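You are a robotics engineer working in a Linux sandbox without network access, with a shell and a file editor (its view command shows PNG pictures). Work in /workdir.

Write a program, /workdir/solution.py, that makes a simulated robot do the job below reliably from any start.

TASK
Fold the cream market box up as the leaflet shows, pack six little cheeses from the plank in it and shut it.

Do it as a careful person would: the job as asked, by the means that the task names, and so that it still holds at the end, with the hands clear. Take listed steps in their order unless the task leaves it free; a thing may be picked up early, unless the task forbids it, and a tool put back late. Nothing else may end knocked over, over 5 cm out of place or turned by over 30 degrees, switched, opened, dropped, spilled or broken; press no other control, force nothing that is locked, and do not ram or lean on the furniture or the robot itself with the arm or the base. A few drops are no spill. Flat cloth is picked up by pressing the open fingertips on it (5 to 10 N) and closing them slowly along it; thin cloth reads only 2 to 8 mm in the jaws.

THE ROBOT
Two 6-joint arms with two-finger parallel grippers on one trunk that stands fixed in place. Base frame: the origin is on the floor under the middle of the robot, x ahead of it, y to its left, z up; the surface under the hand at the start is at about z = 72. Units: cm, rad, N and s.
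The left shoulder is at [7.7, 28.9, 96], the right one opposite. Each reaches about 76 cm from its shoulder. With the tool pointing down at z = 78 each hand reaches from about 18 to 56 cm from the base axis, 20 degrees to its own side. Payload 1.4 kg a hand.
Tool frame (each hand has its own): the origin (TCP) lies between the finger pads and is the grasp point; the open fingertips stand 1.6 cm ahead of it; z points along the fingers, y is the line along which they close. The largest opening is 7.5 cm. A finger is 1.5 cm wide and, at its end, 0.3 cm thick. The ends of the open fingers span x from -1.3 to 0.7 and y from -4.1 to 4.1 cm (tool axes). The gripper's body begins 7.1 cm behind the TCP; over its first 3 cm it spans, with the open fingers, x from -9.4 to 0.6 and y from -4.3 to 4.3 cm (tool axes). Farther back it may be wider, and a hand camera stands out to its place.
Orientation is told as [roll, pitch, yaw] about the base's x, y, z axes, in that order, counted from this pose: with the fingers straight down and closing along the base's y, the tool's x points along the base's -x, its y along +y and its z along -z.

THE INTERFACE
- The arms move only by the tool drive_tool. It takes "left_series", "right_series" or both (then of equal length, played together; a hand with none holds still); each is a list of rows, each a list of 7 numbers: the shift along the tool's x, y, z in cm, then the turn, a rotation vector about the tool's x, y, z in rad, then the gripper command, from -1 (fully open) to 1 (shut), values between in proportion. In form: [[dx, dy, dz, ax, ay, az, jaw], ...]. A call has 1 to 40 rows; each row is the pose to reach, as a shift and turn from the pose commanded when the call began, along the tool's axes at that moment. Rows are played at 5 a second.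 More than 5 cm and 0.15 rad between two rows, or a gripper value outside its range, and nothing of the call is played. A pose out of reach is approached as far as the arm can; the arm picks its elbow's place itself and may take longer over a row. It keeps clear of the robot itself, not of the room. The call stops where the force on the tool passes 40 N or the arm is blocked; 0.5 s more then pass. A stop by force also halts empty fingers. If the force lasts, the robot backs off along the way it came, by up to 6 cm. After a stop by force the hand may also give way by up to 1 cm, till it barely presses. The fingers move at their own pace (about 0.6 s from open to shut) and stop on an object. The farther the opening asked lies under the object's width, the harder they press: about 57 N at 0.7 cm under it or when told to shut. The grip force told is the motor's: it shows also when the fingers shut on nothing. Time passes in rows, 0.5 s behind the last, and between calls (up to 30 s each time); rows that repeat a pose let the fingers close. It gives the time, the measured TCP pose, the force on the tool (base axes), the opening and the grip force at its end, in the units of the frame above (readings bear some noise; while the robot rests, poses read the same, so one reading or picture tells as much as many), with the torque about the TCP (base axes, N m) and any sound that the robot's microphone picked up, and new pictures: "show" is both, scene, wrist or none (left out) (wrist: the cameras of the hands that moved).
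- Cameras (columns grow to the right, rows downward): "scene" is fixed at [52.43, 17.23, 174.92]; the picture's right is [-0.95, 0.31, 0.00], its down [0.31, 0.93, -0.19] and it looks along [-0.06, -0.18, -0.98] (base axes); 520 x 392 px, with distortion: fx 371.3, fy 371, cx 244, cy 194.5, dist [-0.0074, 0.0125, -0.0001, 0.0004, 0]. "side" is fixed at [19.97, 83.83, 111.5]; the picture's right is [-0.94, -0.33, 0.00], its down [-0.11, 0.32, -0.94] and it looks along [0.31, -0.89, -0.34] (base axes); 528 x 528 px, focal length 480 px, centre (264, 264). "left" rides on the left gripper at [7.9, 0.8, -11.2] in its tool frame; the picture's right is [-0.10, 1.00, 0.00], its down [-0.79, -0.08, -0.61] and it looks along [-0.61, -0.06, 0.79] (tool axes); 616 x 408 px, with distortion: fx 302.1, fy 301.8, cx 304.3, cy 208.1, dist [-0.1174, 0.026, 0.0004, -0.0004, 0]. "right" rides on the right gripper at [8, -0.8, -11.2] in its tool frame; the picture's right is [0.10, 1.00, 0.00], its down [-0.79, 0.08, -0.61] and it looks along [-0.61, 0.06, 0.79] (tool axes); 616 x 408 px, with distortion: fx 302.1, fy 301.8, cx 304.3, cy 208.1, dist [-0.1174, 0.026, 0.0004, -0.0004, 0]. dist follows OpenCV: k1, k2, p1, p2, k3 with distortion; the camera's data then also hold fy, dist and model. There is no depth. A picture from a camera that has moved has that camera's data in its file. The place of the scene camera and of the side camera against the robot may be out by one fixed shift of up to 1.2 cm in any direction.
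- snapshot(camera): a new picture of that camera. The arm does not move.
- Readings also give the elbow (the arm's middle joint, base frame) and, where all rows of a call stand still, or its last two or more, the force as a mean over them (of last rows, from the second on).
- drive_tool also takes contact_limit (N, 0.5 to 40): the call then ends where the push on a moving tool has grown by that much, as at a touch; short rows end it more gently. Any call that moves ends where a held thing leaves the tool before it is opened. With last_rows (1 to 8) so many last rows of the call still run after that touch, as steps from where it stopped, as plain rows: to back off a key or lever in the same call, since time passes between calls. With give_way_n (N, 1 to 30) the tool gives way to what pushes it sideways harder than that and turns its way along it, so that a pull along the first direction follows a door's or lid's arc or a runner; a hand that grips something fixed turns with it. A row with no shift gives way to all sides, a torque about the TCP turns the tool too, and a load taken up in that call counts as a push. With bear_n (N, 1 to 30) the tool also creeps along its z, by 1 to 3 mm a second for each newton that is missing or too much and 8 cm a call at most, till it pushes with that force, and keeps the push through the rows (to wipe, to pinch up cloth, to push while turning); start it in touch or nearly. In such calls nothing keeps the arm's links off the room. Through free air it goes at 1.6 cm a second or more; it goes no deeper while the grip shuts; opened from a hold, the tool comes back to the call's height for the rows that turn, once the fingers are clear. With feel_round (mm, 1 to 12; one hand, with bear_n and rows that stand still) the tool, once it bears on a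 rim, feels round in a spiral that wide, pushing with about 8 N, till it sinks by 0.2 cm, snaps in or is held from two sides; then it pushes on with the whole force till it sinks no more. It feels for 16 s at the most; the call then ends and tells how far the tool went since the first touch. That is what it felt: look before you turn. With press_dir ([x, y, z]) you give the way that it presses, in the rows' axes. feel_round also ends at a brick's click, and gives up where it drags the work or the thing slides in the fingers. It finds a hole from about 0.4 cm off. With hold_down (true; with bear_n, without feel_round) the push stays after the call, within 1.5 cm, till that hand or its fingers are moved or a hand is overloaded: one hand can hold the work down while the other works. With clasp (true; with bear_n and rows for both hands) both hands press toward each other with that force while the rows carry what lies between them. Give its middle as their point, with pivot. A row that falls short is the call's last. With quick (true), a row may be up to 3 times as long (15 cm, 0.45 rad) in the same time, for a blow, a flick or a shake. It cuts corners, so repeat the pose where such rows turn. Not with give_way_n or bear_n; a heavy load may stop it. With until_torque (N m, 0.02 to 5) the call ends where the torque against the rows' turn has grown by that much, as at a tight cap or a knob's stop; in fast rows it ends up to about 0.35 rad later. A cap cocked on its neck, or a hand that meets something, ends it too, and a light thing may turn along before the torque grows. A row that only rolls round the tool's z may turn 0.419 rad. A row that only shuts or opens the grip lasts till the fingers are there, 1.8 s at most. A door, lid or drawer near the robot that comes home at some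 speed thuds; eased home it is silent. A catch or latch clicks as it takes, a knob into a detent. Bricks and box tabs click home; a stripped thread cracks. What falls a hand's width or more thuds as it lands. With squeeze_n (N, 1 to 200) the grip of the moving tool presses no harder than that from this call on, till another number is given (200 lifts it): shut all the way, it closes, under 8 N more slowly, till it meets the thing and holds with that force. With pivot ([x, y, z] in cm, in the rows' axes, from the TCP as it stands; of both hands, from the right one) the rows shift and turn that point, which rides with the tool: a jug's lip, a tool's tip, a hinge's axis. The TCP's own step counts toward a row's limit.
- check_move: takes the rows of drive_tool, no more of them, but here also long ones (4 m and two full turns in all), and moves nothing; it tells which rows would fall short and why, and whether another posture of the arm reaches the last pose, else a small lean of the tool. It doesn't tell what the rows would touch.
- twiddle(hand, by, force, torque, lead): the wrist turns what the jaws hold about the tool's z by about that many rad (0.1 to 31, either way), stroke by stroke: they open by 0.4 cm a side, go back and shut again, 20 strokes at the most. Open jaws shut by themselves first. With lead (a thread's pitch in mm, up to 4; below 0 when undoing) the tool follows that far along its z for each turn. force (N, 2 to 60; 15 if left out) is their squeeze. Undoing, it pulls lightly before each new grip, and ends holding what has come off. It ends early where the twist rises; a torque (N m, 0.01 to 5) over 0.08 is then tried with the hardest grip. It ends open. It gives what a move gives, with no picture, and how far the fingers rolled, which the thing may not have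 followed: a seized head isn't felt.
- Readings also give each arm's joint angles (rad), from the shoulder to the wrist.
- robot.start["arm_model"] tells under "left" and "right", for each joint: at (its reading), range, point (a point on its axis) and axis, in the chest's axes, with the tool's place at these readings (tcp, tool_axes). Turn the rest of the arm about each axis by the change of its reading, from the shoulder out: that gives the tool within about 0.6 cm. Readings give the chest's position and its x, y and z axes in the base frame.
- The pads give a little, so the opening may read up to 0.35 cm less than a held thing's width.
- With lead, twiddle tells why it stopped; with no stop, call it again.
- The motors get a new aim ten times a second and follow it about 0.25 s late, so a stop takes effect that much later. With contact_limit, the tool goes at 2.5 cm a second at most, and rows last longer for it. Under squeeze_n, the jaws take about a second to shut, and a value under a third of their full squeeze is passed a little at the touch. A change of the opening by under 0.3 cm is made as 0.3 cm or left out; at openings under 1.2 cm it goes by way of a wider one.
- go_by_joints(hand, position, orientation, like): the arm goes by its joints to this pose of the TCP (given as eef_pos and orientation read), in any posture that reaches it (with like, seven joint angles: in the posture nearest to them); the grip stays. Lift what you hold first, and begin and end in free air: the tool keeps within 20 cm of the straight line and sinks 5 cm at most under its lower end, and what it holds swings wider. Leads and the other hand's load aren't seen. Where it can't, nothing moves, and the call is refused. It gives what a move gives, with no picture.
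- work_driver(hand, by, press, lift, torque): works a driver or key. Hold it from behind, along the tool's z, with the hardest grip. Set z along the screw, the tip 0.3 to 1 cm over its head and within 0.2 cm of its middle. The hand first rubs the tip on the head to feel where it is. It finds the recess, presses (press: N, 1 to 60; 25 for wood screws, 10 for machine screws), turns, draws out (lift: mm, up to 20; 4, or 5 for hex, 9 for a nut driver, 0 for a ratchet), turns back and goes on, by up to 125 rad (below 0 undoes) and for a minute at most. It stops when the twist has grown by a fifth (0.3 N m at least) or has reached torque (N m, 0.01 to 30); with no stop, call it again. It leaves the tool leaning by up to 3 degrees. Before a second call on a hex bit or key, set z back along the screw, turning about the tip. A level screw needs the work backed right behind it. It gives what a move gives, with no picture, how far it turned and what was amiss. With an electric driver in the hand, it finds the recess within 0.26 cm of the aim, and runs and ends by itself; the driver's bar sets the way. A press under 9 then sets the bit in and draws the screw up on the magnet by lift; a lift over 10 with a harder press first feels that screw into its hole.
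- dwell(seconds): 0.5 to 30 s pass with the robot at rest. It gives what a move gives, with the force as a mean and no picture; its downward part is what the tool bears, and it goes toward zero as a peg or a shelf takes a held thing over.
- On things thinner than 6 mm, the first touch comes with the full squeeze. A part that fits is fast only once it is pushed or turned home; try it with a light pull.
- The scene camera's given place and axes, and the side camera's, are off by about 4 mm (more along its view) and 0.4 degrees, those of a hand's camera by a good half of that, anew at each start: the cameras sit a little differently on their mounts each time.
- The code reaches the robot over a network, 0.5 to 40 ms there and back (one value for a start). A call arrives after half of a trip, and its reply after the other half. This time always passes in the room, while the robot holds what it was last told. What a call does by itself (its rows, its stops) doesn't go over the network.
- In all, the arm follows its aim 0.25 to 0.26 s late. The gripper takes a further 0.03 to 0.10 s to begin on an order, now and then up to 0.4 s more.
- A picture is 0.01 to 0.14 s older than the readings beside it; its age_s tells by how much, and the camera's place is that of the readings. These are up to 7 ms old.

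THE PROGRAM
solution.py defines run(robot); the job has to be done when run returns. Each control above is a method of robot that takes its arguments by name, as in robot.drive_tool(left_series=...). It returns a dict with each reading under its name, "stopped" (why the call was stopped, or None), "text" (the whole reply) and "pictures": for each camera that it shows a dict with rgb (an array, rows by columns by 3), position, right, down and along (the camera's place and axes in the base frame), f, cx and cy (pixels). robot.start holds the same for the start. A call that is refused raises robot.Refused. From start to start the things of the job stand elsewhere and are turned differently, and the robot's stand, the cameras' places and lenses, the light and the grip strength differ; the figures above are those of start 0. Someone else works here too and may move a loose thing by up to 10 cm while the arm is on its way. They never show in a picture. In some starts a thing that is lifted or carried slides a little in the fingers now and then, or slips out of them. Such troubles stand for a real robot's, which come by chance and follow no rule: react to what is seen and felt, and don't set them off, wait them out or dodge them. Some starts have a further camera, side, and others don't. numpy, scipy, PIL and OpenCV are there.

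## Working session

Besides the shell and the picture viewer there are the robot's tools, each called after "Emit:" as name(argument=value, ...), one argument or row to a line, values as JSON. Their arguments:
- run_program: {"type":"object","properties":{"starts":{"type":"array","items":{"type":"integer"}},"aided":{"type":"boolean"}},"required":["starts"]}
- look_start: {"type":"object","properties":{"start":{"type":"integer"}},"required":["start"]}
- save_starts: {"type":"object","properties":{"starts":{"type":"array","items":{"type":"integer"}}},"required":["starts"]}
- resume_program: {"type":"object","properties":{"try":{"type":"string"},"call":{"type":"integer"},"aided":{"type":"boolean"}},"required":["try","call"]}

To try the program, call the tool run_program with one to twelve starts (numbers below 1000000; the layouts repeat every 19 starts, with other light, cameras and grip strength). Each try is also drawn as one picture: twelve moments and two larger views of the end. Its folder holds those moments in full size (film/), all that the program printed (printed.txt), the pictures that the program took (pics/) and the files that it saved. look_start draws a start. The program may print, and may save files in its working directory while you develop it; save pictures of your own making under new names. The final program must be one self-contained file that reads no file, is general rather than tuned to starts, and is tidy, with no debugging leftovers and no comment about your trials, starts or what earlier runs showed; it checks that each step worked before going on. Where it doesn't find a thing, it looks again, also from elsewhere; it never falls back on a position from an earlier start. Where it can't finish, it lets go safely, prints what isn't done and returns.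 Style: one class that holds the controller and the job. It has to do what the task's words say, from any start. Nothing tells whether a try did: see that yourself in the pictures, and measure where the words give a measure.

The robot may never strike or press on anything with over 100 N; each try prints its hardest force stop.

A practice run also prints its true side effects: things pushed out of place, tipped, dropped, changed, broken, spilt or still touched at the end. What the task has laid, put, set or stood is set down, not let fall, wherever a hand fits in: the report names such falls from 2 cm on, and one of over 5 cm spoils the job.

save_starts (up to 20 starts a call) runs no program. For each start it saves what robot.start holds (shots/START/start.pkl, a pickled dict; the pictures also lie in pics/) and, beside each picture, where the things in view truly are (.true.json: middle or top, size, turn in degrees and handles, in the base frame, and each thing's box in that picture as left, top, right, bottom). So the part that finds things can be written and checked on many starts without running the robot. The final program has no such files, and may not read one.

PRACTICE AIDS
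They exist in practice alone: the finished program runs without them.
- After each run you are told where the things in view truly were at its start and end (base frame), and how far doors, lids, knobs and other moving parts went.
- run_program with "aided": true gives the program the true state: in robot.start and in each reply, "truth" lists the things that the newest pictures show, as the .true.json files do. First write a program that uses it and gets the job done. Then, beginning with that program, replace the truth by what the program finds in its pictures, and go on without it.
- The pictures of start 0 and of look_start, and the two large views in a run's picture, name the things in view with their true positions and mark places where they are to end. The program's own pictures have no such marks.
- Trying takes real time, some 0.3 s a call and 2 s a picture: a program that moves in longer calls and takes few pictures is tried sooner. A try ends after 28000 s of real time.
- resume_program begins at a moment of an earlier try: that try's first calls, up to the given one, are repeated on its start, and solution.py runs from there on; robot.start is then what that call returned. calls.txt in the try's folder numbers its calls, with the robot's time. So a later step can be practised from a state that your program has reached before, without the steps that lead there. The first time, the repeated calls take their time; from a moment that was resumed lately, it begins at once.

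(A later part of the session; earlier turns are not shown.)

```bash
cd /workdir && ls -la && cat vis.py && cat base.py
```

```text
total 84
drwxr-xr-x  7 agent agent  4096 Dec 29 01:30 .
drwxr-xr-x 22 root  root   4096 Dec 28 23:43 ..
-rw-r--r--  1 agent agent  7396 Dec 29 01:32 base.py
-rw-r--r--  1 agent agent   758 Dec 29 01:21 boot.py
-rw-r--r--  1 agent agent  1179 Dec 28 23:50 cam.py
-rw-r--r--  1 agent agent  2261 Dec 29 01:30 dry.py
-rw-r--r--  1 agent agent  2030 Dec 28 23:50 kin.py
-rwxr-xr-x  1 agent agent   158 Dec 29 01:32 mk.sh
drwxr-xr-x  2 agent agent  4096 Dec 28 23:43 pics
drwxr-xr-x 26 agent agent  4096 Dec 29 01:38 runs
drwxr-xr-x 21 agent agent  4096 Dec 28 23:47 shots
-rw-r--r--  1 agent agent 14519 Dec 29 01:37 solution.py
drwxr-xr-x  3 agent agent  4096 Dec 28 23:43 start0
-rw-r--r--  1 agent agent   590 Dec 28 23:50 tile.py
drwxr-xr-x  3 agent agent  4096 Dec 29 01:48 tmp
-rw-r--r--  1 agent agent  5521 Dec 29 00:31 vis.py
import numpy as np, cv2
from scipy.spatial.transform import Rotation as Rot
def rot(axis,deg): return Rot.from_rotvec(np.radians(deg)*np.array(axis,float)).as_matrix()
def mirror(p): return [(u,-v) for u,v in p]
def whole(p): return p+mirror(p)[::-1]
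THICK=.3
EAR=[(6.8,9.95),(12.6,9.95),(12.6,13.25),(10.7,14.3),(6.8,14.3)]
WING=[(12.7,9.2),(24.65,9.2),(23.25,13.25),(17.2,13.25),(14.9,11.98),(13.37,10.58)]
SIDE=[(-6.8,9.65),(6.8,9.65),(6.8,14.52),(-6.8,14.52)]
FEAR=[(-6.8,9.95),(-12.75,9.95),(-12.75,13.25),(-10.8,14.3),(-6.8,14.3)]
PANELS={
 'base':(None,None,None,whole([(-7.15,9.65),(7.15,9.65)])),
 'LS':('base',(0,9.65),(1,0,0),SIDE),'RS':('base',(0,-9.65),(-1,0,0),mirror(SIDE)),
 'LFE':('LS',(-6.8,0),(0,1,0),FEAR),'RFE':('RS',(-6.8,0),(0,1,0),mirror(FEAR)),
 'LBE':('LS',(6.8,0),(0,-1,0),EAR),'RBE':('RS',(6.8,0),(0,-1,0),mirror(EAR)),
 'FW':('base',(-7.15,0),(0,1,0),whole([(-12.05,9.65),(-7.15,9.65)])),
 'WT':('FW',(-12.05,0),(0,1,0),whole([(-12.75,9.35),(-12.05,9.35)])),
 'IW':('WT',(-12.75,0),(0,1,0),whole([(-17.45,3.7),(-17.75,3.8),(-17.75,6.8),(-17.45,6.9),(-17.45,9.1),(-12.75,9.35)])),
 'BW':('base',(7.15,0),(0,-1,0),whole([(7.15,9.65),(12.1,9.65)])),
 'L':('BW',(12.1,0),(0,-1,0),whole([(12.1,9.2),(25.35,9.2)])),
 'LLW':('L',(0,9.2),(1,0,0),WING),'RLW':('L',(0,-9.2),(-1,0,0),mirror(WING)),
 'LF':('L',(25.35,0),(0,-1,0),whole([(25.35,8.65),(29.5,7.45)]))}
def frames(ang):
    F={}
    for k,(par,piv,ax,_) in PANELS.items():
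        if par is None: F[k]=(np.eye(3),np.array([0,0,THICK/2])); continue
        R,t=F[par]; Q=rot(ax,ang.get(k,0)); c=np.array([*piv,0.])
        F[k]=(R@Q,t+R@(c-Q@c))
    return F
def inside(poly,p):
    a=np.array(poly); b=np.roll(a,-1,0); x,y=p[:,:1],p[:,1:2]
    cross=((a[:,1]>y)!=(b[:,1]>y))&(x<(b[:,0]-a[:,0])*(y-a[:,1])/(b[:,1]-a[:,1]+1e-12)+a[:,0])
    return cross.sum(1)%2==1
def outline(step=.5):
    S={}
    for k,(_,_,_,poly) in PANELS.items():
        a=np.array(poly,float); out=[]
        for p,q in zip(a,np.roll(a,-1,0)):
            L=np.linalg.norm(q-p); n=int(round(L/step))
            if L<.65: continue
            d=(q-p)/L; m=np.array([d[1],-d[0]])
            if inside(poly,((p+q)/2+.02*m)[None])[0]: m=-m
            for s in (np.arange(n)+.5)/n:
                x=p+(q-p)*s; kind=0
                for k2,(_,_,_,p2) in PANELS.items():
                    if k2!=k and inside(p2,(x+.05*m)[None])[0]: kind=2 if PANELS[k][0]==k2 else 3 if PANELS[k2][0]==k else kind
                    elif k2!=k and kind==0 and inside(p2,(x+.4*m)[None])[0]: kind=1
                out.append([*x,*m,kind])
        S[k]=np.array(out)
    slots=[[u,s*v,m,0,1] for s in(1,-1) for v in np.arange(3.9,6.8,.4) for u,m in((-6.7,1),(-6.2,-1))]+[[-6.45,s*v,0,s*m,0] for s in(1,-1) for v,m in((3.5,1),(7.1,-1))]*2
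    S['base']=np.vstack([S['base'],slots])
    return S
OUT=outline()
def project(c,q):
    d=c.get('dist',[0]*5); x=q[...,0]/q[...,2];y=q[...,1]/q[...,2];r=x*x+y*y;k=1+d[0]*r+d[1]*r*r
    return np.stack([(x*k+2*d[2]*x*y+d[3]*(r+2*x*x))*c['f']+c['cx'],(y*k+d[2]*(r+2*y*y)+2*d[3]*x*y)*c.get('fy',c['f'])+c['cy']],-1)
def campose(c):
    U,_,V=np.linalg.svd(np.array([c['right'],c['down'],c['along']]).T); return np.array(c['position'],float),U@V
def fitflat(c,p,R,sig=(1.5,.07),ranges=(30,20,12,8,5,3,3),draw=None):
    """camera pose (p,R) in the box frame refined on the flat blank"""
    S=np.vstack([s[s[:,4]<2] for s in OUT.values()])
    X=np.c_[S[:,:2],np.full(len(S),THICK)]; N=np.c_[S[:,2:4],np.zeros(len(S))]
    im=c['rgb'].astype(np.float32); B=np.log(cv2.GaussianBlur(im[...,2],(0,0),.7)+12); Rr=np.log(cv2.GaussianBlur(im[...,0],(0,0),.7)+12)
    grey=cv2.dilate(((Rr-B<.13)&(im[...,0]<140)).astype(np.uint8),np.ones((5,5)))
    x=np.zeros(6); h,w=B.shape
    def P(x,X): return project(c,(X-p-x[:3])@(Rot.from_rotvec(x[3:]).as_matrix()@R))
    for rg in ranges:
        q=(X-p-x[:3])@(Rot.from_rotvec(x[3:]).as_matrix()@R)
        u=P(x,X); t=P(x,X+.05*np.cross(N,[0,0,1]))-u; n=np.c_[t[:,1],-t[:,0]]; n/=np.linalg.norm(n,axis=1)[:,None]
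        n*=np.sign(((P(x,X+.05*N)-u)*n).sum(1))[:,None]
        ok=(q[:,2]>3)&(np.hypot(q[:,0],q[:,1])<1.5*q[:,2])&(u[:,0]>3)&(u[:,0]<w-4)&(u[:,1]>3)&(u[:,1]<h-4)&((S[:,4]==0)|(rg<9))
        s=np.arange(-rg-2,rg+2.1,.5); m=(u[:,None]+n[:,None]*s[None,:,None]).astype(np.float32)
        get=lambda I,f=cv2.INTER_LINEAR:cv2.remap(I,m[...,0],m[...,1],f,borderMode=cv2.BORDER_REPLICATE)
        b=get(B); lin=np.exp(b); g=(lin[:,:-4]-lin[:,4:])/(lin[:,:-4]+lin[:,4:])*2; g2=(lin[:,:-4]-lin[:,4:])*(g>.1)*(get(grey,cv2.INTER_NEAREST)[:,2:-2]==0)
        g2[:,[0,-1]]=0
        i=(g2*np.exp(-.5*(s[2:-2]/rg)**2)).argmax(1).clip(1,g.shape[1]-2); k=np.arange(len(i)); ok&=g2[k,i]>4
        a0,a1,a2=g2[k,i-1],g2[k,i],g2[k,i+1]; off=s[2:-2][i]+.5*np.clip(.5*(a0-a2)/np.minimum(a0-2*a1+a2,-1e-6),-1,1)
        tg=(u+n*off[:,None])[ok]; n=n[ok]; Xo=X[ok]
        for it in range(4):
            r=((P(x,Xo)-tg)*n).sum(1); J=np.stack([(((P(x+1e-4*e,Xo)-tg)*n).sum(1)-r)/1e-4 for e in np.eye(6)],1)
            sc=max(.6,rg/4); W=1/(1+(r/sc)**2)**2/sc**2/8; Pr=np.diag(1/np.repeat(sig,3)**2)
            x-=np.linalg.solve(J.T@(J*W[:,None])+Pr,J.T@(W*r)+Pr@x)
    if draw is not None:
        for a,rr in zip(tg,r): cv2.circle(draw,(int(a[0]+.5),int(a[1]+.5)),1,(0,255,0) if abs(rr)<1 else (255,0,0),-1)
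    return p+x[:3],Rot.from_rotvec(x[3:]).as_matrix()@R,dict(n=int((abs(r)<1).sum()),tot=len(r),rms=float(np.median(abs(r))) if len(r) else 9,X=Xo,r=r,N=N[ok],cov=np.linalg.inv(J.T@(J*W[:,None])+Pr))
import numpy as np, pickle, cv2
from scipy.spatial.transform import Rotation as Rot
np.set_printoptions(precision=2,suppress=True,linewidth=200)
R0=np.diag([-1.,1,-1])
def rpy(r,p,y): return Rot.from_euler('xyz',[r,p,y]).as_matrix()@R0
def Rx(d): return Rot.from_rotvec([np.radians(d),0,0]).as_matrix()
def Ry(d): return Rot.from_rotvec([0,np.radians(d),0]).as_matrix()
def Rz(d): return Rot.from_rotvec([0,0,np.radians(d)]).as_matrix()
H=('left','right')
LOG=open('log.txt','w')
def log(*a): print(*a,file=LOG,flush=True)
def jaw(w): return float(np.clip(1-2*w/7.5,-1,1))
def rv(a,t):
    a=np.asarray(a,float); K=np.array([[0,-a[2],a[1]],[a[2],0,-a[0]],[-a[1],a[0],0]])
    return np.eye(3)+np.sin(t)*K+(1-np.cos(t))*K@K
class Arm:
    def __init__(s,m,chest=(0,0,96.)):
        k=[0,1,3,4,5,6]
        s.at=np.array(m['at'])[k]; s.rng=np.array(m['range'])[k]
        s.pt=np.array(m['point'])[k]+chest; ax=np.array(m['axis'])[k]; s.ax=ax/np.linalg.norm(ax,axis=1)[:,None]
        s.tcp=np.array(m['tcp'])+chest
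        U,_,V=np.linalg.svd(np.array(m['tool_axes']).T); s.R=U@V
    def fk(s,q,full=False):
        R=np.eye(3);t=np.zeros(3);P=[];A=[]
        for i in range(6):
            P.append(R@s.pt[i]+t);A.append(R@s.ax[i])
            Q=rv(s.ax[i],q[i]-s.at[i]); t=t+R@(s.pt[i]-Q@s.pt[i]); R=R@Q
        p=R@s.tcp+t
        return (p,R@s.R,np.array(P),np.array(A)) if full else (p,R@s.R)
    def ik(s,p,R,q=None,it=60):
        q=s.at.copy() if q is None else np.array(q,float)
        for _ in range(it):
            pp,RR,P,A=s.fk(q,True)
            e=np.r_[p-pp,20*Rot.from_matrix(R@RR.T).as_rotvec()]
            if np.linalg.norm(e)<.01:break
            J=np.vstack([np.cross(A,pp-P).T,20*A.T])
            d=np.linalg.solve(J.T@J+1.0*np.eye(6),J.T@e)
            d*=min(1,.4/np.abs(d).max())
            q=np.clip(q+d,s.rng[:,0],s.rng[:,1])
        return q,np.linalg.norm(e)
KQ=np.array([80,80,80,12,12,10.])
class Stop(Exception): pass
class Count:
    def __init__(s,r,n=0): s.r=r; s.n=n; s.start=r.start; s.Refused=r.Refused
    def __getattr__(s,k):
        f=getattr(s.r,k)
        def g(**a): x=f(**a); s.n+=1; return x
        return g
class C:
    def resume(s,run,call):
        import glob
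        s.states={k:v for k,v in pickle.load(open(glob.glob('/workdir/runs/%03d_*/state.pkl'%run)[0],'rb')).items() if k<=call}
        s.__dict__.update(s.states[call]); s.r.n=call
        if 'mock' in s.r.start: s.last=s.r.r.setpose(s.p,s.R,s.states[call].get('keep')); s.note()
    def save(s):
        import copy
        s.keep={k:v for k,v in s.last.items() if k not in('pictures','text','arm_model')}; s.states[s.r.n]=copy.deepcopy({k:getattr(s,k) for k in('p','R','w','D','o','B','tip','keep')}); pickle.dump(s.states,open('state.pkl','wb'))
    def __init__(s,robot):
        s.states={}; robot=Count(robot)
        s.r=robot; s.last=robot.start; s.p={};s.R={};s.w={}
        for h in H: s.sync(h); s.w[h]=s.last[h+'_grip_width']
        s.D={h:(np.eye(3),np.zeros(3)) for h in H}; s.rec=[]; s.arm={h:Arm(robot.start.get('arm_model',pickle.load(open('/workdir/shots/0/start.pkl','rb'))['arm_model'])[h]) for h in H}; s.ang={}; s.note(); s.tip={h:(0,0,1.6) for h in H}
    def sync(s,h): s.p[h],s.R[h]=s.meas(h)
    def meas(s,h): return np.array(s.last[h+'_eef_pos']),rpy(*s.last[h+'_orientation'])
    def note(s):
        t=s.last.get('truth'); s.ang={}
        if not t: return
        for x in (t['things'] if isinstance(t,dict) else t):
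            if x['name']=='cream market box': s.box=x
            if 'now' in x: s.ang[x['name'][17:]]=x['now']
    def rows(s,h,way,step,rs):
        p,R,w=s.p[h],s.R[h],s.w[h]; out=[]
        for (p1,R1,w1) in way:
            p1=p if p1 is None else np.array(p1,float); R1=R if R1 is None else R1; w1=w if w1 is None else w1
            d=p1-p; a=Rot.from_matrix(R.T@R1).as_rotvec()
            n=int(np.ceil(max(1,np.linalg.norm(d)/step,np.linalg.norm(a)/rs)))
            out+=[(p+d*k/n,R@Rot.from_rotvec(a*k/n).as_matrix(),w1) for k in range(1,n+1)]
            p,R,w=p1,R1,w1
        return out
    def go(s,left=None,right=None,step=3,rs=.12,tag='',**kw):
        P={h:s.rows(h,w,step,rs) for h,w in (('left',left),('right',right)) if w}
        n=max(map(len,P.values()))
        for h in P: P[h]+=[P[h][-1]]*(n-len(P[h]))
        for i in range(0,n,40):
            a={}
            for h in P:
                a[h+'_series']=[[*map(float,s.R[h].T@(p-s.p[h])),*map(float,Rot.from_matrix(s.R[h].T@R).as_rotvec()),jaw(w)] for p,R,w in P[h][i:i+40]]
            s.last=s.r.drive_tool(**a,**kw); s.note()
            for h in P: s.p[h],s.R[h],s.w[h]=P[h][i:i+40][-1]
            s.rec.append(({h:(s.p[h],s.R[h],s.w[h]) for h in H},list(P),{k:v for k,v in s.last.items() if k not in('pictures','text')})); pickle.dump(s.rec,open('rec.pkl','wb'))
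            extra=[l for l in s.last['text'].split('\n') if not l.startswith(('time','left_','right_','chest','truth','stop')) and 'joints allow' not in l]
            f=lambda v:'('+' '.join('%.1f'%x for x in v)+')'
            t=''
            for h in P:
                p,R=s.meas(h); tip=s.D[h][1]+s.D[h][0]@np.array(s.tip[h])
                t+=' %s%s d%s F%s'%(h[0],f(s.B.T@(p+R@tip-s.o)),f(s.B.T@(p+R@tip-s.p[h]-s.R[h]@tip)),f(s.B.T@np.array(s.last[h+'_force'])))
                if 0<s.w[h]<7.4 or s.w[h]==0 and s.last[h+'_grip_width']>.02: t+=' w%.2f'%s.last[h+'_grip_width']
            if s.ang:
                b=s.B.T@(np.array(s.box['centre'])-s.o)
                t+=' B%s%d/%d '%(f(b[:2]),s.box['yaw']+90,s.box['tilt'])+' '.join('%s=%.0f'%(''.join(x[0] for x in k.split()).upper(),v) for k,v in s.ang.items() if abs(v)>.9)
            log('%d '%s.r.n+tag+t,s.last['stopped'] or '',*extra)
            if 'out of reach' in s.last['text'] and not s.last['stopped']: log('  REACH'); raise Stop
            if s.last['stopped']:
                for h in P: s.sync(h)
                s.save(); return
            s.save()
    def snap(s,*cams):
        for c in cams:
            r=s.r.snapshot(camera=c)
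    def frame(s):
        s.o=np.array([*s.box['centre'][:2],72.]); s.B=Rz(s.box['yaw']+90)
    def look(s,h):
        c=s.last['pictures'].get(h) if s.last.get('pictures') else None
        if c is None: c=s.r.snapshot(camera=h)['pictures'][h]
        pc,Rc=campose(c); p,R=s.meas(h); xp,xR=R.T@(pc-p),R.T@Rc
        dR,dp=s.D[h]; p1,R1,i=fitflat(c,s.B.T@(p+R@(dp+dR@xp)-s.o),s.B.T@R@dR@xR)
        Rt=s.B@R1@xR.T; pt=s.o+s.B@p1-Rt@xp
        if i['n']>.65*i['tot'] and i['n']>80: s.D[h]=(R.T@Rt,R.T@(pt-p))
        log('  look',h,s.B.T@(pt-p),np.degrees(s.B.T@Rot.from_matrix(Rt@R.T).as_rotvec()),i['n'],i['tot']); s.save()
    def T(s,h,uvz,R,w=None,F=None,tip=None):
        R=s.B@R@R0; p=s.o+s.B@np.array(uvz,float)-R@np.array(s.tip[h] if tip is None else tip); dR,dp=s.D[h]
        R=R@dR.T; p=p-R@dp
        if F is not None:
            a=s.arm[h]; q,e=a.ik(p,R,np.array(s.last[h+'_joint angles'])[[0,1,3,4,5,6]]); _,_,P,A=a.fk(q,True)
            x=s.o+s.B@np.array(uvz,float); p,R=a.fk(q+np.cross(A,x-P)@(s.B@np.array(F,float))/100/KQ)
        return (p,R,w)
    def L(s,*a,**k): return s.T('left',*a,**k)
    def Q(s,*a,**k): return s.T('right',*a,**k)
I=np.eye(3)
def lean(az,tilt,spin=0):
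    """tool pointing toward azimuth az (deg), tilt from vertical; spin about its own axis counted from base yaw 0"""
    return Rz(az)@Ry(-tilt)@Rz(spin-az)
```

```bash
cd /workdir && cat boot.py mk.sh dry.py tile.py; ls runs tmp
```

```text
def boot(c,U=0):
    L,Q=c.L,c.Q
    RL=lean(-90,15,-90); RR=Rz(12)@Rx(15)@Ry(0); c.tip['right']=(-.6,-3.75,1.6)
    c.go(left=[L((U,10.6,8),RL,0)],right=[Q((U,-15.8,8),RR,7.5)],show='wrist'); c.look('left'); c.look('right')
    c.go(left=[L((U,10.6,1.2),RL,0),L((U,10.6,.5),RL,0,(0,0,-3)),L((U,10.6,.5),RL,0,(0,-3,-14))],right=[Q((U,-15.5,1.5),RR,7.5)],step=1.5)
    def at(a,R,N=8,r=24.2):
        t=np.radians(a)
        return Q((U,9.65-r*np.cos(t),r*np.sin(t)),R,7.5,(0,N*np.cos(t),-N*np.sin(t)))
    c.go(right=[Q((U,-15.5,-.9),RR,7.5),Q((U,-13.2,-.7),RR,7.5),Q((U,-14.5,0),RR,7.5,(0,8,-3))],step=.7)
    c.go(right=[at(7,RR),at(11,Rz(12)@Rx(15)@Ry(-30),7),at(13,Rz(-10)@Rx(35)@Ry(-30),6),at(13,Rx(55)@Ry(-25),3),at(10,Rx(55)@Ry(-25),0,21.)],step=1.2)
#!/bin/bash
(cat /workdir/vis.py /workdir/base.py -; cat <<'E'
_run=run
def run(robot):
    try: _run(robot)
    except Stop: pass
E
) > /workdir/solution.py
"""dry run of solution.py on ideal arms: catches crashes and rows out of reach"""
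import sys,pickle,json,runpy,os,numpy as np
sys.path.insert(0,'/workdir')
from kin import *
n=int(sys.argv[1]) if len(sys.argv)>1 else 0
class Robot:
    class Refused(Exception): pass
    def __init__(s):
        s.start=pickle.load(open(f'/workdir/shots/{n}/start.pkl','rb')); s.start['truth']=json.load(open(f'/workdir/shots/{n}/pics/000_scene.true.json'))['things']
        s.start['mock']=1; s.d=dict(s.start); s.P={h:(np.array(s.d[h+'_eef_pos']),rpy(*s.d[h+'_orientation'])) for h in ARM}; s.q={h:ARM[h].at for h in ARM}; s.k=0
    def pics(s):
        out={}
        for h,c in s.start['pictures'].items():
            c=dict(c); c['rgb']=c['rgb']*0
            if h in ARM:
                p0,R0_=np.array(s.start[h+'_eef_pos']),rpy(*s.start[h+'_orientation']); p,R=s.P[h]; Q=R@R0_.T
                c['position']=p+Q@(c['position']-p0)
                for k in('right','down','along'): c[k]=Q@c[k]
            out[h]=c
        return out
    def drive_tool(s,**k):
        s.k+=1; s.d=dict(s.d)
        for h in ARM:
            rows=k.get(h+'_series')
            if not rows: continue
            assert len(rows)<=40; p0,Q=s.P[h]; bad=0
            for r in rows:
                p,R=p0+Q@r[:3],Q@Rot.from_rotvec(r[3:6]).as_matrix(); s.q[h],e=ARM[h].ik(p,R,s.q[h]); bad=max(bad,e)
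            if bad>.1: print('call',s.k,h,'short by %.1f'%bad,p.round(1),s.q[h].round(2))
            s.P[h]=(p,R); s.d[h+'_eef_pos']=list(p); s.d[h+'_orientation']=list(Rot.from_matrix(R@R0).as_euler('xyz')); s.d[h+'_grip_width']=(1-rows[-1][6])*3.75
            s.d[h+'_joint angles']=list(np.insert(s.q[h],2,0))
        s.d['pictures']=s.pics(); s.d['text']=''; return s.d
    def setpose(s,p,R,keep):
        s.P={h:(p[h],R[h]) for h in ARM}; s.d.update(keep or {})
        for h in ARM: s.q[h],e=ARM[h].ik(p[h],R[h],np.array(s.d[h+'_joint angles'])[[0,1,3,4,5,6]])
        return s.d
    def dwell(s,**k): return s.d
    def snapshot(s,camera): return {'pictures':s.pics(),'text':''}
os.makedirs('/workdir/tmp/dry',exist_ok=True); os.chdir('/workdir/tmp/dry')
import warnings; warnings.simplefilter('ignore')
runpy.run_path('/workdir/solution.py')['run'](Robot()); print('dry ok')
import sys
from PIL import Image, ImageDraw
# tile.py out cols scale rot files...
out,cols,sc,rot=sys.argv[1],int(sys.argv[2]),float(sys.argv[3]),int(sys.argv[4])
fs=sys.argv[5:]
ims=[Image.open(f).convert('RGB') for f in fs]
ims=[i.rotate(rot,expand=True).resize((int(i.width*sc),int(i.height*sc)),Image.LANCZOS) for i in ims]
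w=max(i.width for i in ims);h=max(i.height for i in ims)
W=Image.new('RGB',(w*cols,h*((len(ims)+cols-1)//cols)))
for k,i in enumerate(ims):
    ImageDraw.Draw(i).text((3,3),fs[k].split('/')[-1],fill=(0,255,0))
    W.paste(i,((k%cols)*w,(k//cols)*h))
W.save(out)
runs:
002_start0
003_start4
004_start8
005_start0
006_start0
007_start0
008_start0
009_start0
010_start0
011_start0
012_start0
013_start0
014_start0
015_start0
016_start0
017_start0
018_start0
019_start0
020_start0
021_start0
022_start0
023_start0
024_start0
024_start5

tmp:
L_005_left.png
L_006_left.png
L_007_left.png
L_008_left.png
L_012_left.png
L_013_left.png
L_015_left.png
L_016_left.png
all_scene.png
calfit.pkl
calfit.py
calmod.py
calmod2.py
dry
ident.py
log.txt
o.png
r.py
refine.py
s.png
s0_left.png
s0_right.png
s0_scene.png
s0_side.png
t.png
tipcal.pkl
tips.py
tips2.py
```

View /workdir/start0/pics/000_side.png

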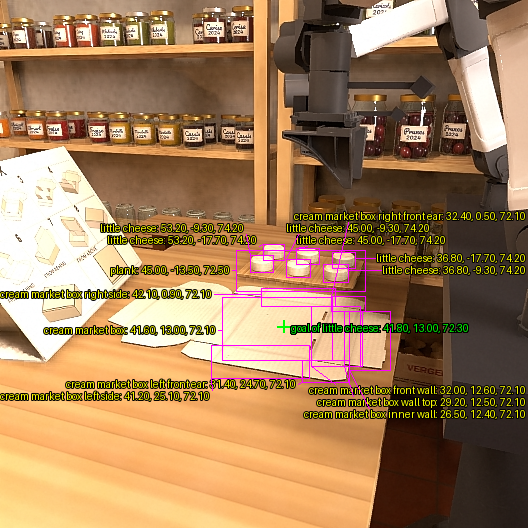

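```bash
cd /workdir && ls runs/020_start0 runs/020_start0/film runs/020_start0/pics; cat runs/020_start0/log.txt; cat runs/020_start0/calls.txt | cut -c1-200; cat runs/020_start0/printed.txt | head; cat shots/0/pics/000_scene.true.json | head -c 3500
```

```text
runs/020_start0:
calls.txt
film
film.png
log.txt
pics
printed.txt
rec.pkl
solution.py
state.pkl

runs/020_start0/film:
00_0s.png
01_5s.png
02_5s.png
03_13s.png
04_20s.png
05_26s.png
06_26s.png
07_43s.png
08_59s.png
09_84s.png
10_84s.png
11_85s.png

runs/020_start0/pics:
000_left.json
000_left.png
000_right.json
000_right.png
000_scene.json
000_scene.png
000_side.json
000_side.png
001_left.json
001_left.png
001_right.json
001_right.png
1  l(-0.2 10.7 8.2) d(-0.2 0.1 0.2) F(-1.4 0.4 0.5) r(0.2 -15.7 8.3) d(0.2 0.1 0.3) F(-0.9 -0.9 0.4) B(0.0 0.0)2/0  
  look left [ 0.18 -0.7  -0.13] [-0.56 -0.87 -1.67] 339 363
  look right [ 0.52 -0.87 -0.03] [-3.91  0.57  2.25] 263 304
2  l(-0.8 10.4 0.1) d(1.9 0.4 1.9) F(0.6 2.8 10.6) r(0.3 -15.5 1.9) d(0.3 -0.0 0.4) F(-0.2 -0.4 -0.6) B(0.0 0.0)2/0  
3  r(0.1 -14.0 0.5) d(-0.1 -3.8 0.1) F(1.6 -5.5 3.7) B(0.0 0.0)2/0  
4  r(-0.4 -11.9 3.0) d(-0.4 -0.9 -0.7) F(-0.5 -1.8 -0.4) B(0.0 0.1)2/9 LS=9 RS=3 BW=2 
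5  r(-0.4 -10.7 3.7) d(-0.4 -0.2 -0.3) F(-1.6 -0.7 0.6) w0.23 B(0.0 0.1)2/7 RS=28 LS=7 FW=1 BW=2 
6  l(-0.1 18.0 9.7) d(-0.1 0.0 -0.3) F(0.9 0.5 -0.6) B(0.1 0.1)2/6 RS=28 LS=4 FW=1 
7  r(-0.0 -10.3 1.5) d(-0.0 0.3 0.9) F(-0.3 -0.8 -0.2) w0.23 B(0.3 0.4)2/0 RS=37 LS=1 FW=1 
8 fold 60 r(0.4 -9.3 1.7) d(0.4 1.0 1.3) F(-0.7 -2.1 3.7) w0.23 B(0.5 0.9)3/0 RS=56 LS=1 
9 fold 80 r(0.5 -8.7 1.8) d(0.5 1.2 1.3) F(-0.3 -1.0 2.6) w0.23 B(0.5 1.0)3/0 RS=77 LS=1 
10 fold 100 r(0.5 -8.2 1.7) d(0.5 1.2 1.2) F(-0.1 -0.6 2.0) w0.23 B(0.5 1.0)4/0 RS=97 LS=1 
11 fold 115 r(0.4 -8.0 1.5) d(0.4 1.1 1.1) F(-1.4 -1.1 1.3) w0.23 B(0.5 0.9)4/0 RS=113 LS=1 
13 hold r(0.5 -8.0 1.5) d(0.5 1.1 1.0) F(-1.1 0.2 2.8) w0.23 B(0.5 0.9)4/0 RS=113 LS=1 
15 hold r(0.5 -8.0 1.5) d(0.5 1.1 1.0) F(-1.4 -0.6 2.0) w0.23 B(0.5 0.9)4/0 RS=113 LS=1 
16 open r(0.3 -9.8 2.5) d(0.3 -0.7 1.2) F(-0.6 -1.7 1.7) w6.00 B(0.3 1.2)4/0 RS=67 LS=1 
17 up r(-0.1 -9.6 7.9) d(-0.1 0.0 -0.2) F(2.6 3.7 -0.8) w6.99 B(0.4 1.6)3/0 RS=67 LS=1 
19 wait r(-0.2 -9.8 7.9) d(-0.2 -0.1 -0.3) F(-0.1 0.5 -0.5) w6.99 B(0.4 1.6)3/0 RS=67 LS=1 
1 3.2 s drive_tool
2 5.3 s drive_tool
3 8.5 s drive_tool
4 12.8 s drive_tool
5 17.7 s drive_tool
6 20.4 s drive_tool
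7 21.8 s drive_tool
8 23.1 s drive_tool
9 24.4 s drive_tool
10 25.7 s drive_tool
11 27.0 s drive_tool
12 42.5 s dwell
13 43.2 s drive_tool
14 58.8 s dwell
15 59.5 s drive_tool
16 61.4 s drive_tool
17 63.5 s drive_tool
18 84.0 s dwell
19 84.7 s drive_tool
{"time_s": 0.0, "things": [{"name": "cream market box", "centre": [41.6, 13.0, 72.1], "size": [19.3, 14.3, 0.3], "yaw": -88.0, "tilt": 0, "foot_top_z": [72.0, 72.3], "box": [245, 202, 320, 283]}, {"name": "little cheese", "centre": [45.0, -17.7, 74.2], "size": [5.1, 5.1, 2.4], "yaw": 120.0, "tilt": 0, "foot_top_z": [73.0, 75.4], "box": [226, 130, 244, 148]}, {"name": "cream market box inside", "top": [41.8, 13.0, 72.3], "size": [16.6, 10.6], "yaw": -88.0}, {"name": "little cheese", "centre": [36.8, -17.7, 74.2], "size": [5.1, 5.1, 2.4], "yaw": -5.0, "tilt": 0, "foot_top_z": [73.0, 75.4], "box": [253, 123, 271, 140]}, {"name": "little cheese", "centre": [36.8, -9.3, 74.2], "size": [5.1, 5.1, 2.4], "yaw": -59.0, "tilt": 0, "foot_top_z": [73.0, 75.4], "box": [263, 148, 282, 166]}, {"name": "little cheese", "centre": [53.2, -17.7, 74.2], "size": [5.1, 5.1, 2.4], "yaw": 66.0, "tilt": 0, "foot_top_z": [73.0, 75.4], "box": [198, 139, 217, 158]}, {"name": "little cheese", "centre": [45.0, -9.3, 74.2], "size": [5.1, 5.1, 2.4], "yaw": -162.0, "tilt": 0, "foot_top_z": [73.0, 75.4], "box": [235, 157, 253, 176]}, {"name": "little cheese", "centre": [53.2, -9.3, 74.2], "size": [5.1, 5.1, 2.4], "yaw": -56.0, "tilt": 0, "foot_top_z": [73.0, 75.4], "box": [207, 166, 225, 185]}, {"name": "plank", "centre": [45.0, -13.5, 72.5], "size": [17.0, 25.0, 1.0], "yaw": -90.0, "tilt": 0, "foot_top_z": [72.0, 73.0], "box": [189, 120, 291, 195]}, {"name": "cream market box front wall", "centre": [32.0, 12.6, 72.1], "moves": "turns", "axis": [-0.04, 1.0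, 0.0], "pivot": [34.5, 12.7, 72.1], "now": -0.0, "shut_open": [90.0, 0.0], "box": [299, 213, 337, 264]}, {"name": "cream market box wall top", "centre": [29.2, 12.5, 72.1], "moves": "turns", "axis": [-0.04, 1.0, 0.0], "pivot": [29.6, 12.5, 72.1], "now": 0.0, "shut_open": [90.0, 0.0], "box": [325, 228, 339, 256]}, {"name": "cream market box inner wall", "centre": [26.5, 12.4, 72.1], "handles": [[24.9, 12.4, 72.1]], "moves": "turns", "axis": [-0.04, 1.0, 0.0], "pivot": [28.9, 12.5, 72.1], "now": 0.0, "shut_open": [90.0, 0.0], "box": [327, 226, 354, 255]}, {"name": "cream market box right front ear", "centre": [32.4, 0.5, 72.1], "handles": [[30.1, 0.9, 72.1]], "moves": "turns", "axis": [-0.04, 1.0, 0.0], "pivot": [35.3, 0.6, 72.1], "now": -0.0, "shut_open": [90.0, 0.0]}, {"name": "cream market box right side", "centre": [42.1, 0.9, 72.1], "moves": "turns", "axis": [-1.0, -0.04, 0.0], "pivot": [42.0, 3.4, 72.1], "now": 0.0, "shut_open": [90.0, 0.0], "box": [240, 183, 282, 215]}, {"name": "cream market box left front ear", "centre": [31.4, 24.7, 72.1], "handles": [[29.2, 23.6, 72.1]], "moves": "turns", "axis": [-0.04, 1.0, 0.0], "pivot": [34.3, 24.9, 72.1], "now": -0.0, "shut_open": [90.0, 0.0], "box": [319, 257, 345, 281]}, {"name": "cream market box left side", "centre": [41.2, 25.1, 72.1], "moves": "turns", "axis": [1.0, 0.04, 0.0], "pivot": [41.3, 22.6, 72.1], "now": -0.0, "shut_open": [90.0, 0.0], "box": [271, 264, 326, 300]}]}
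```

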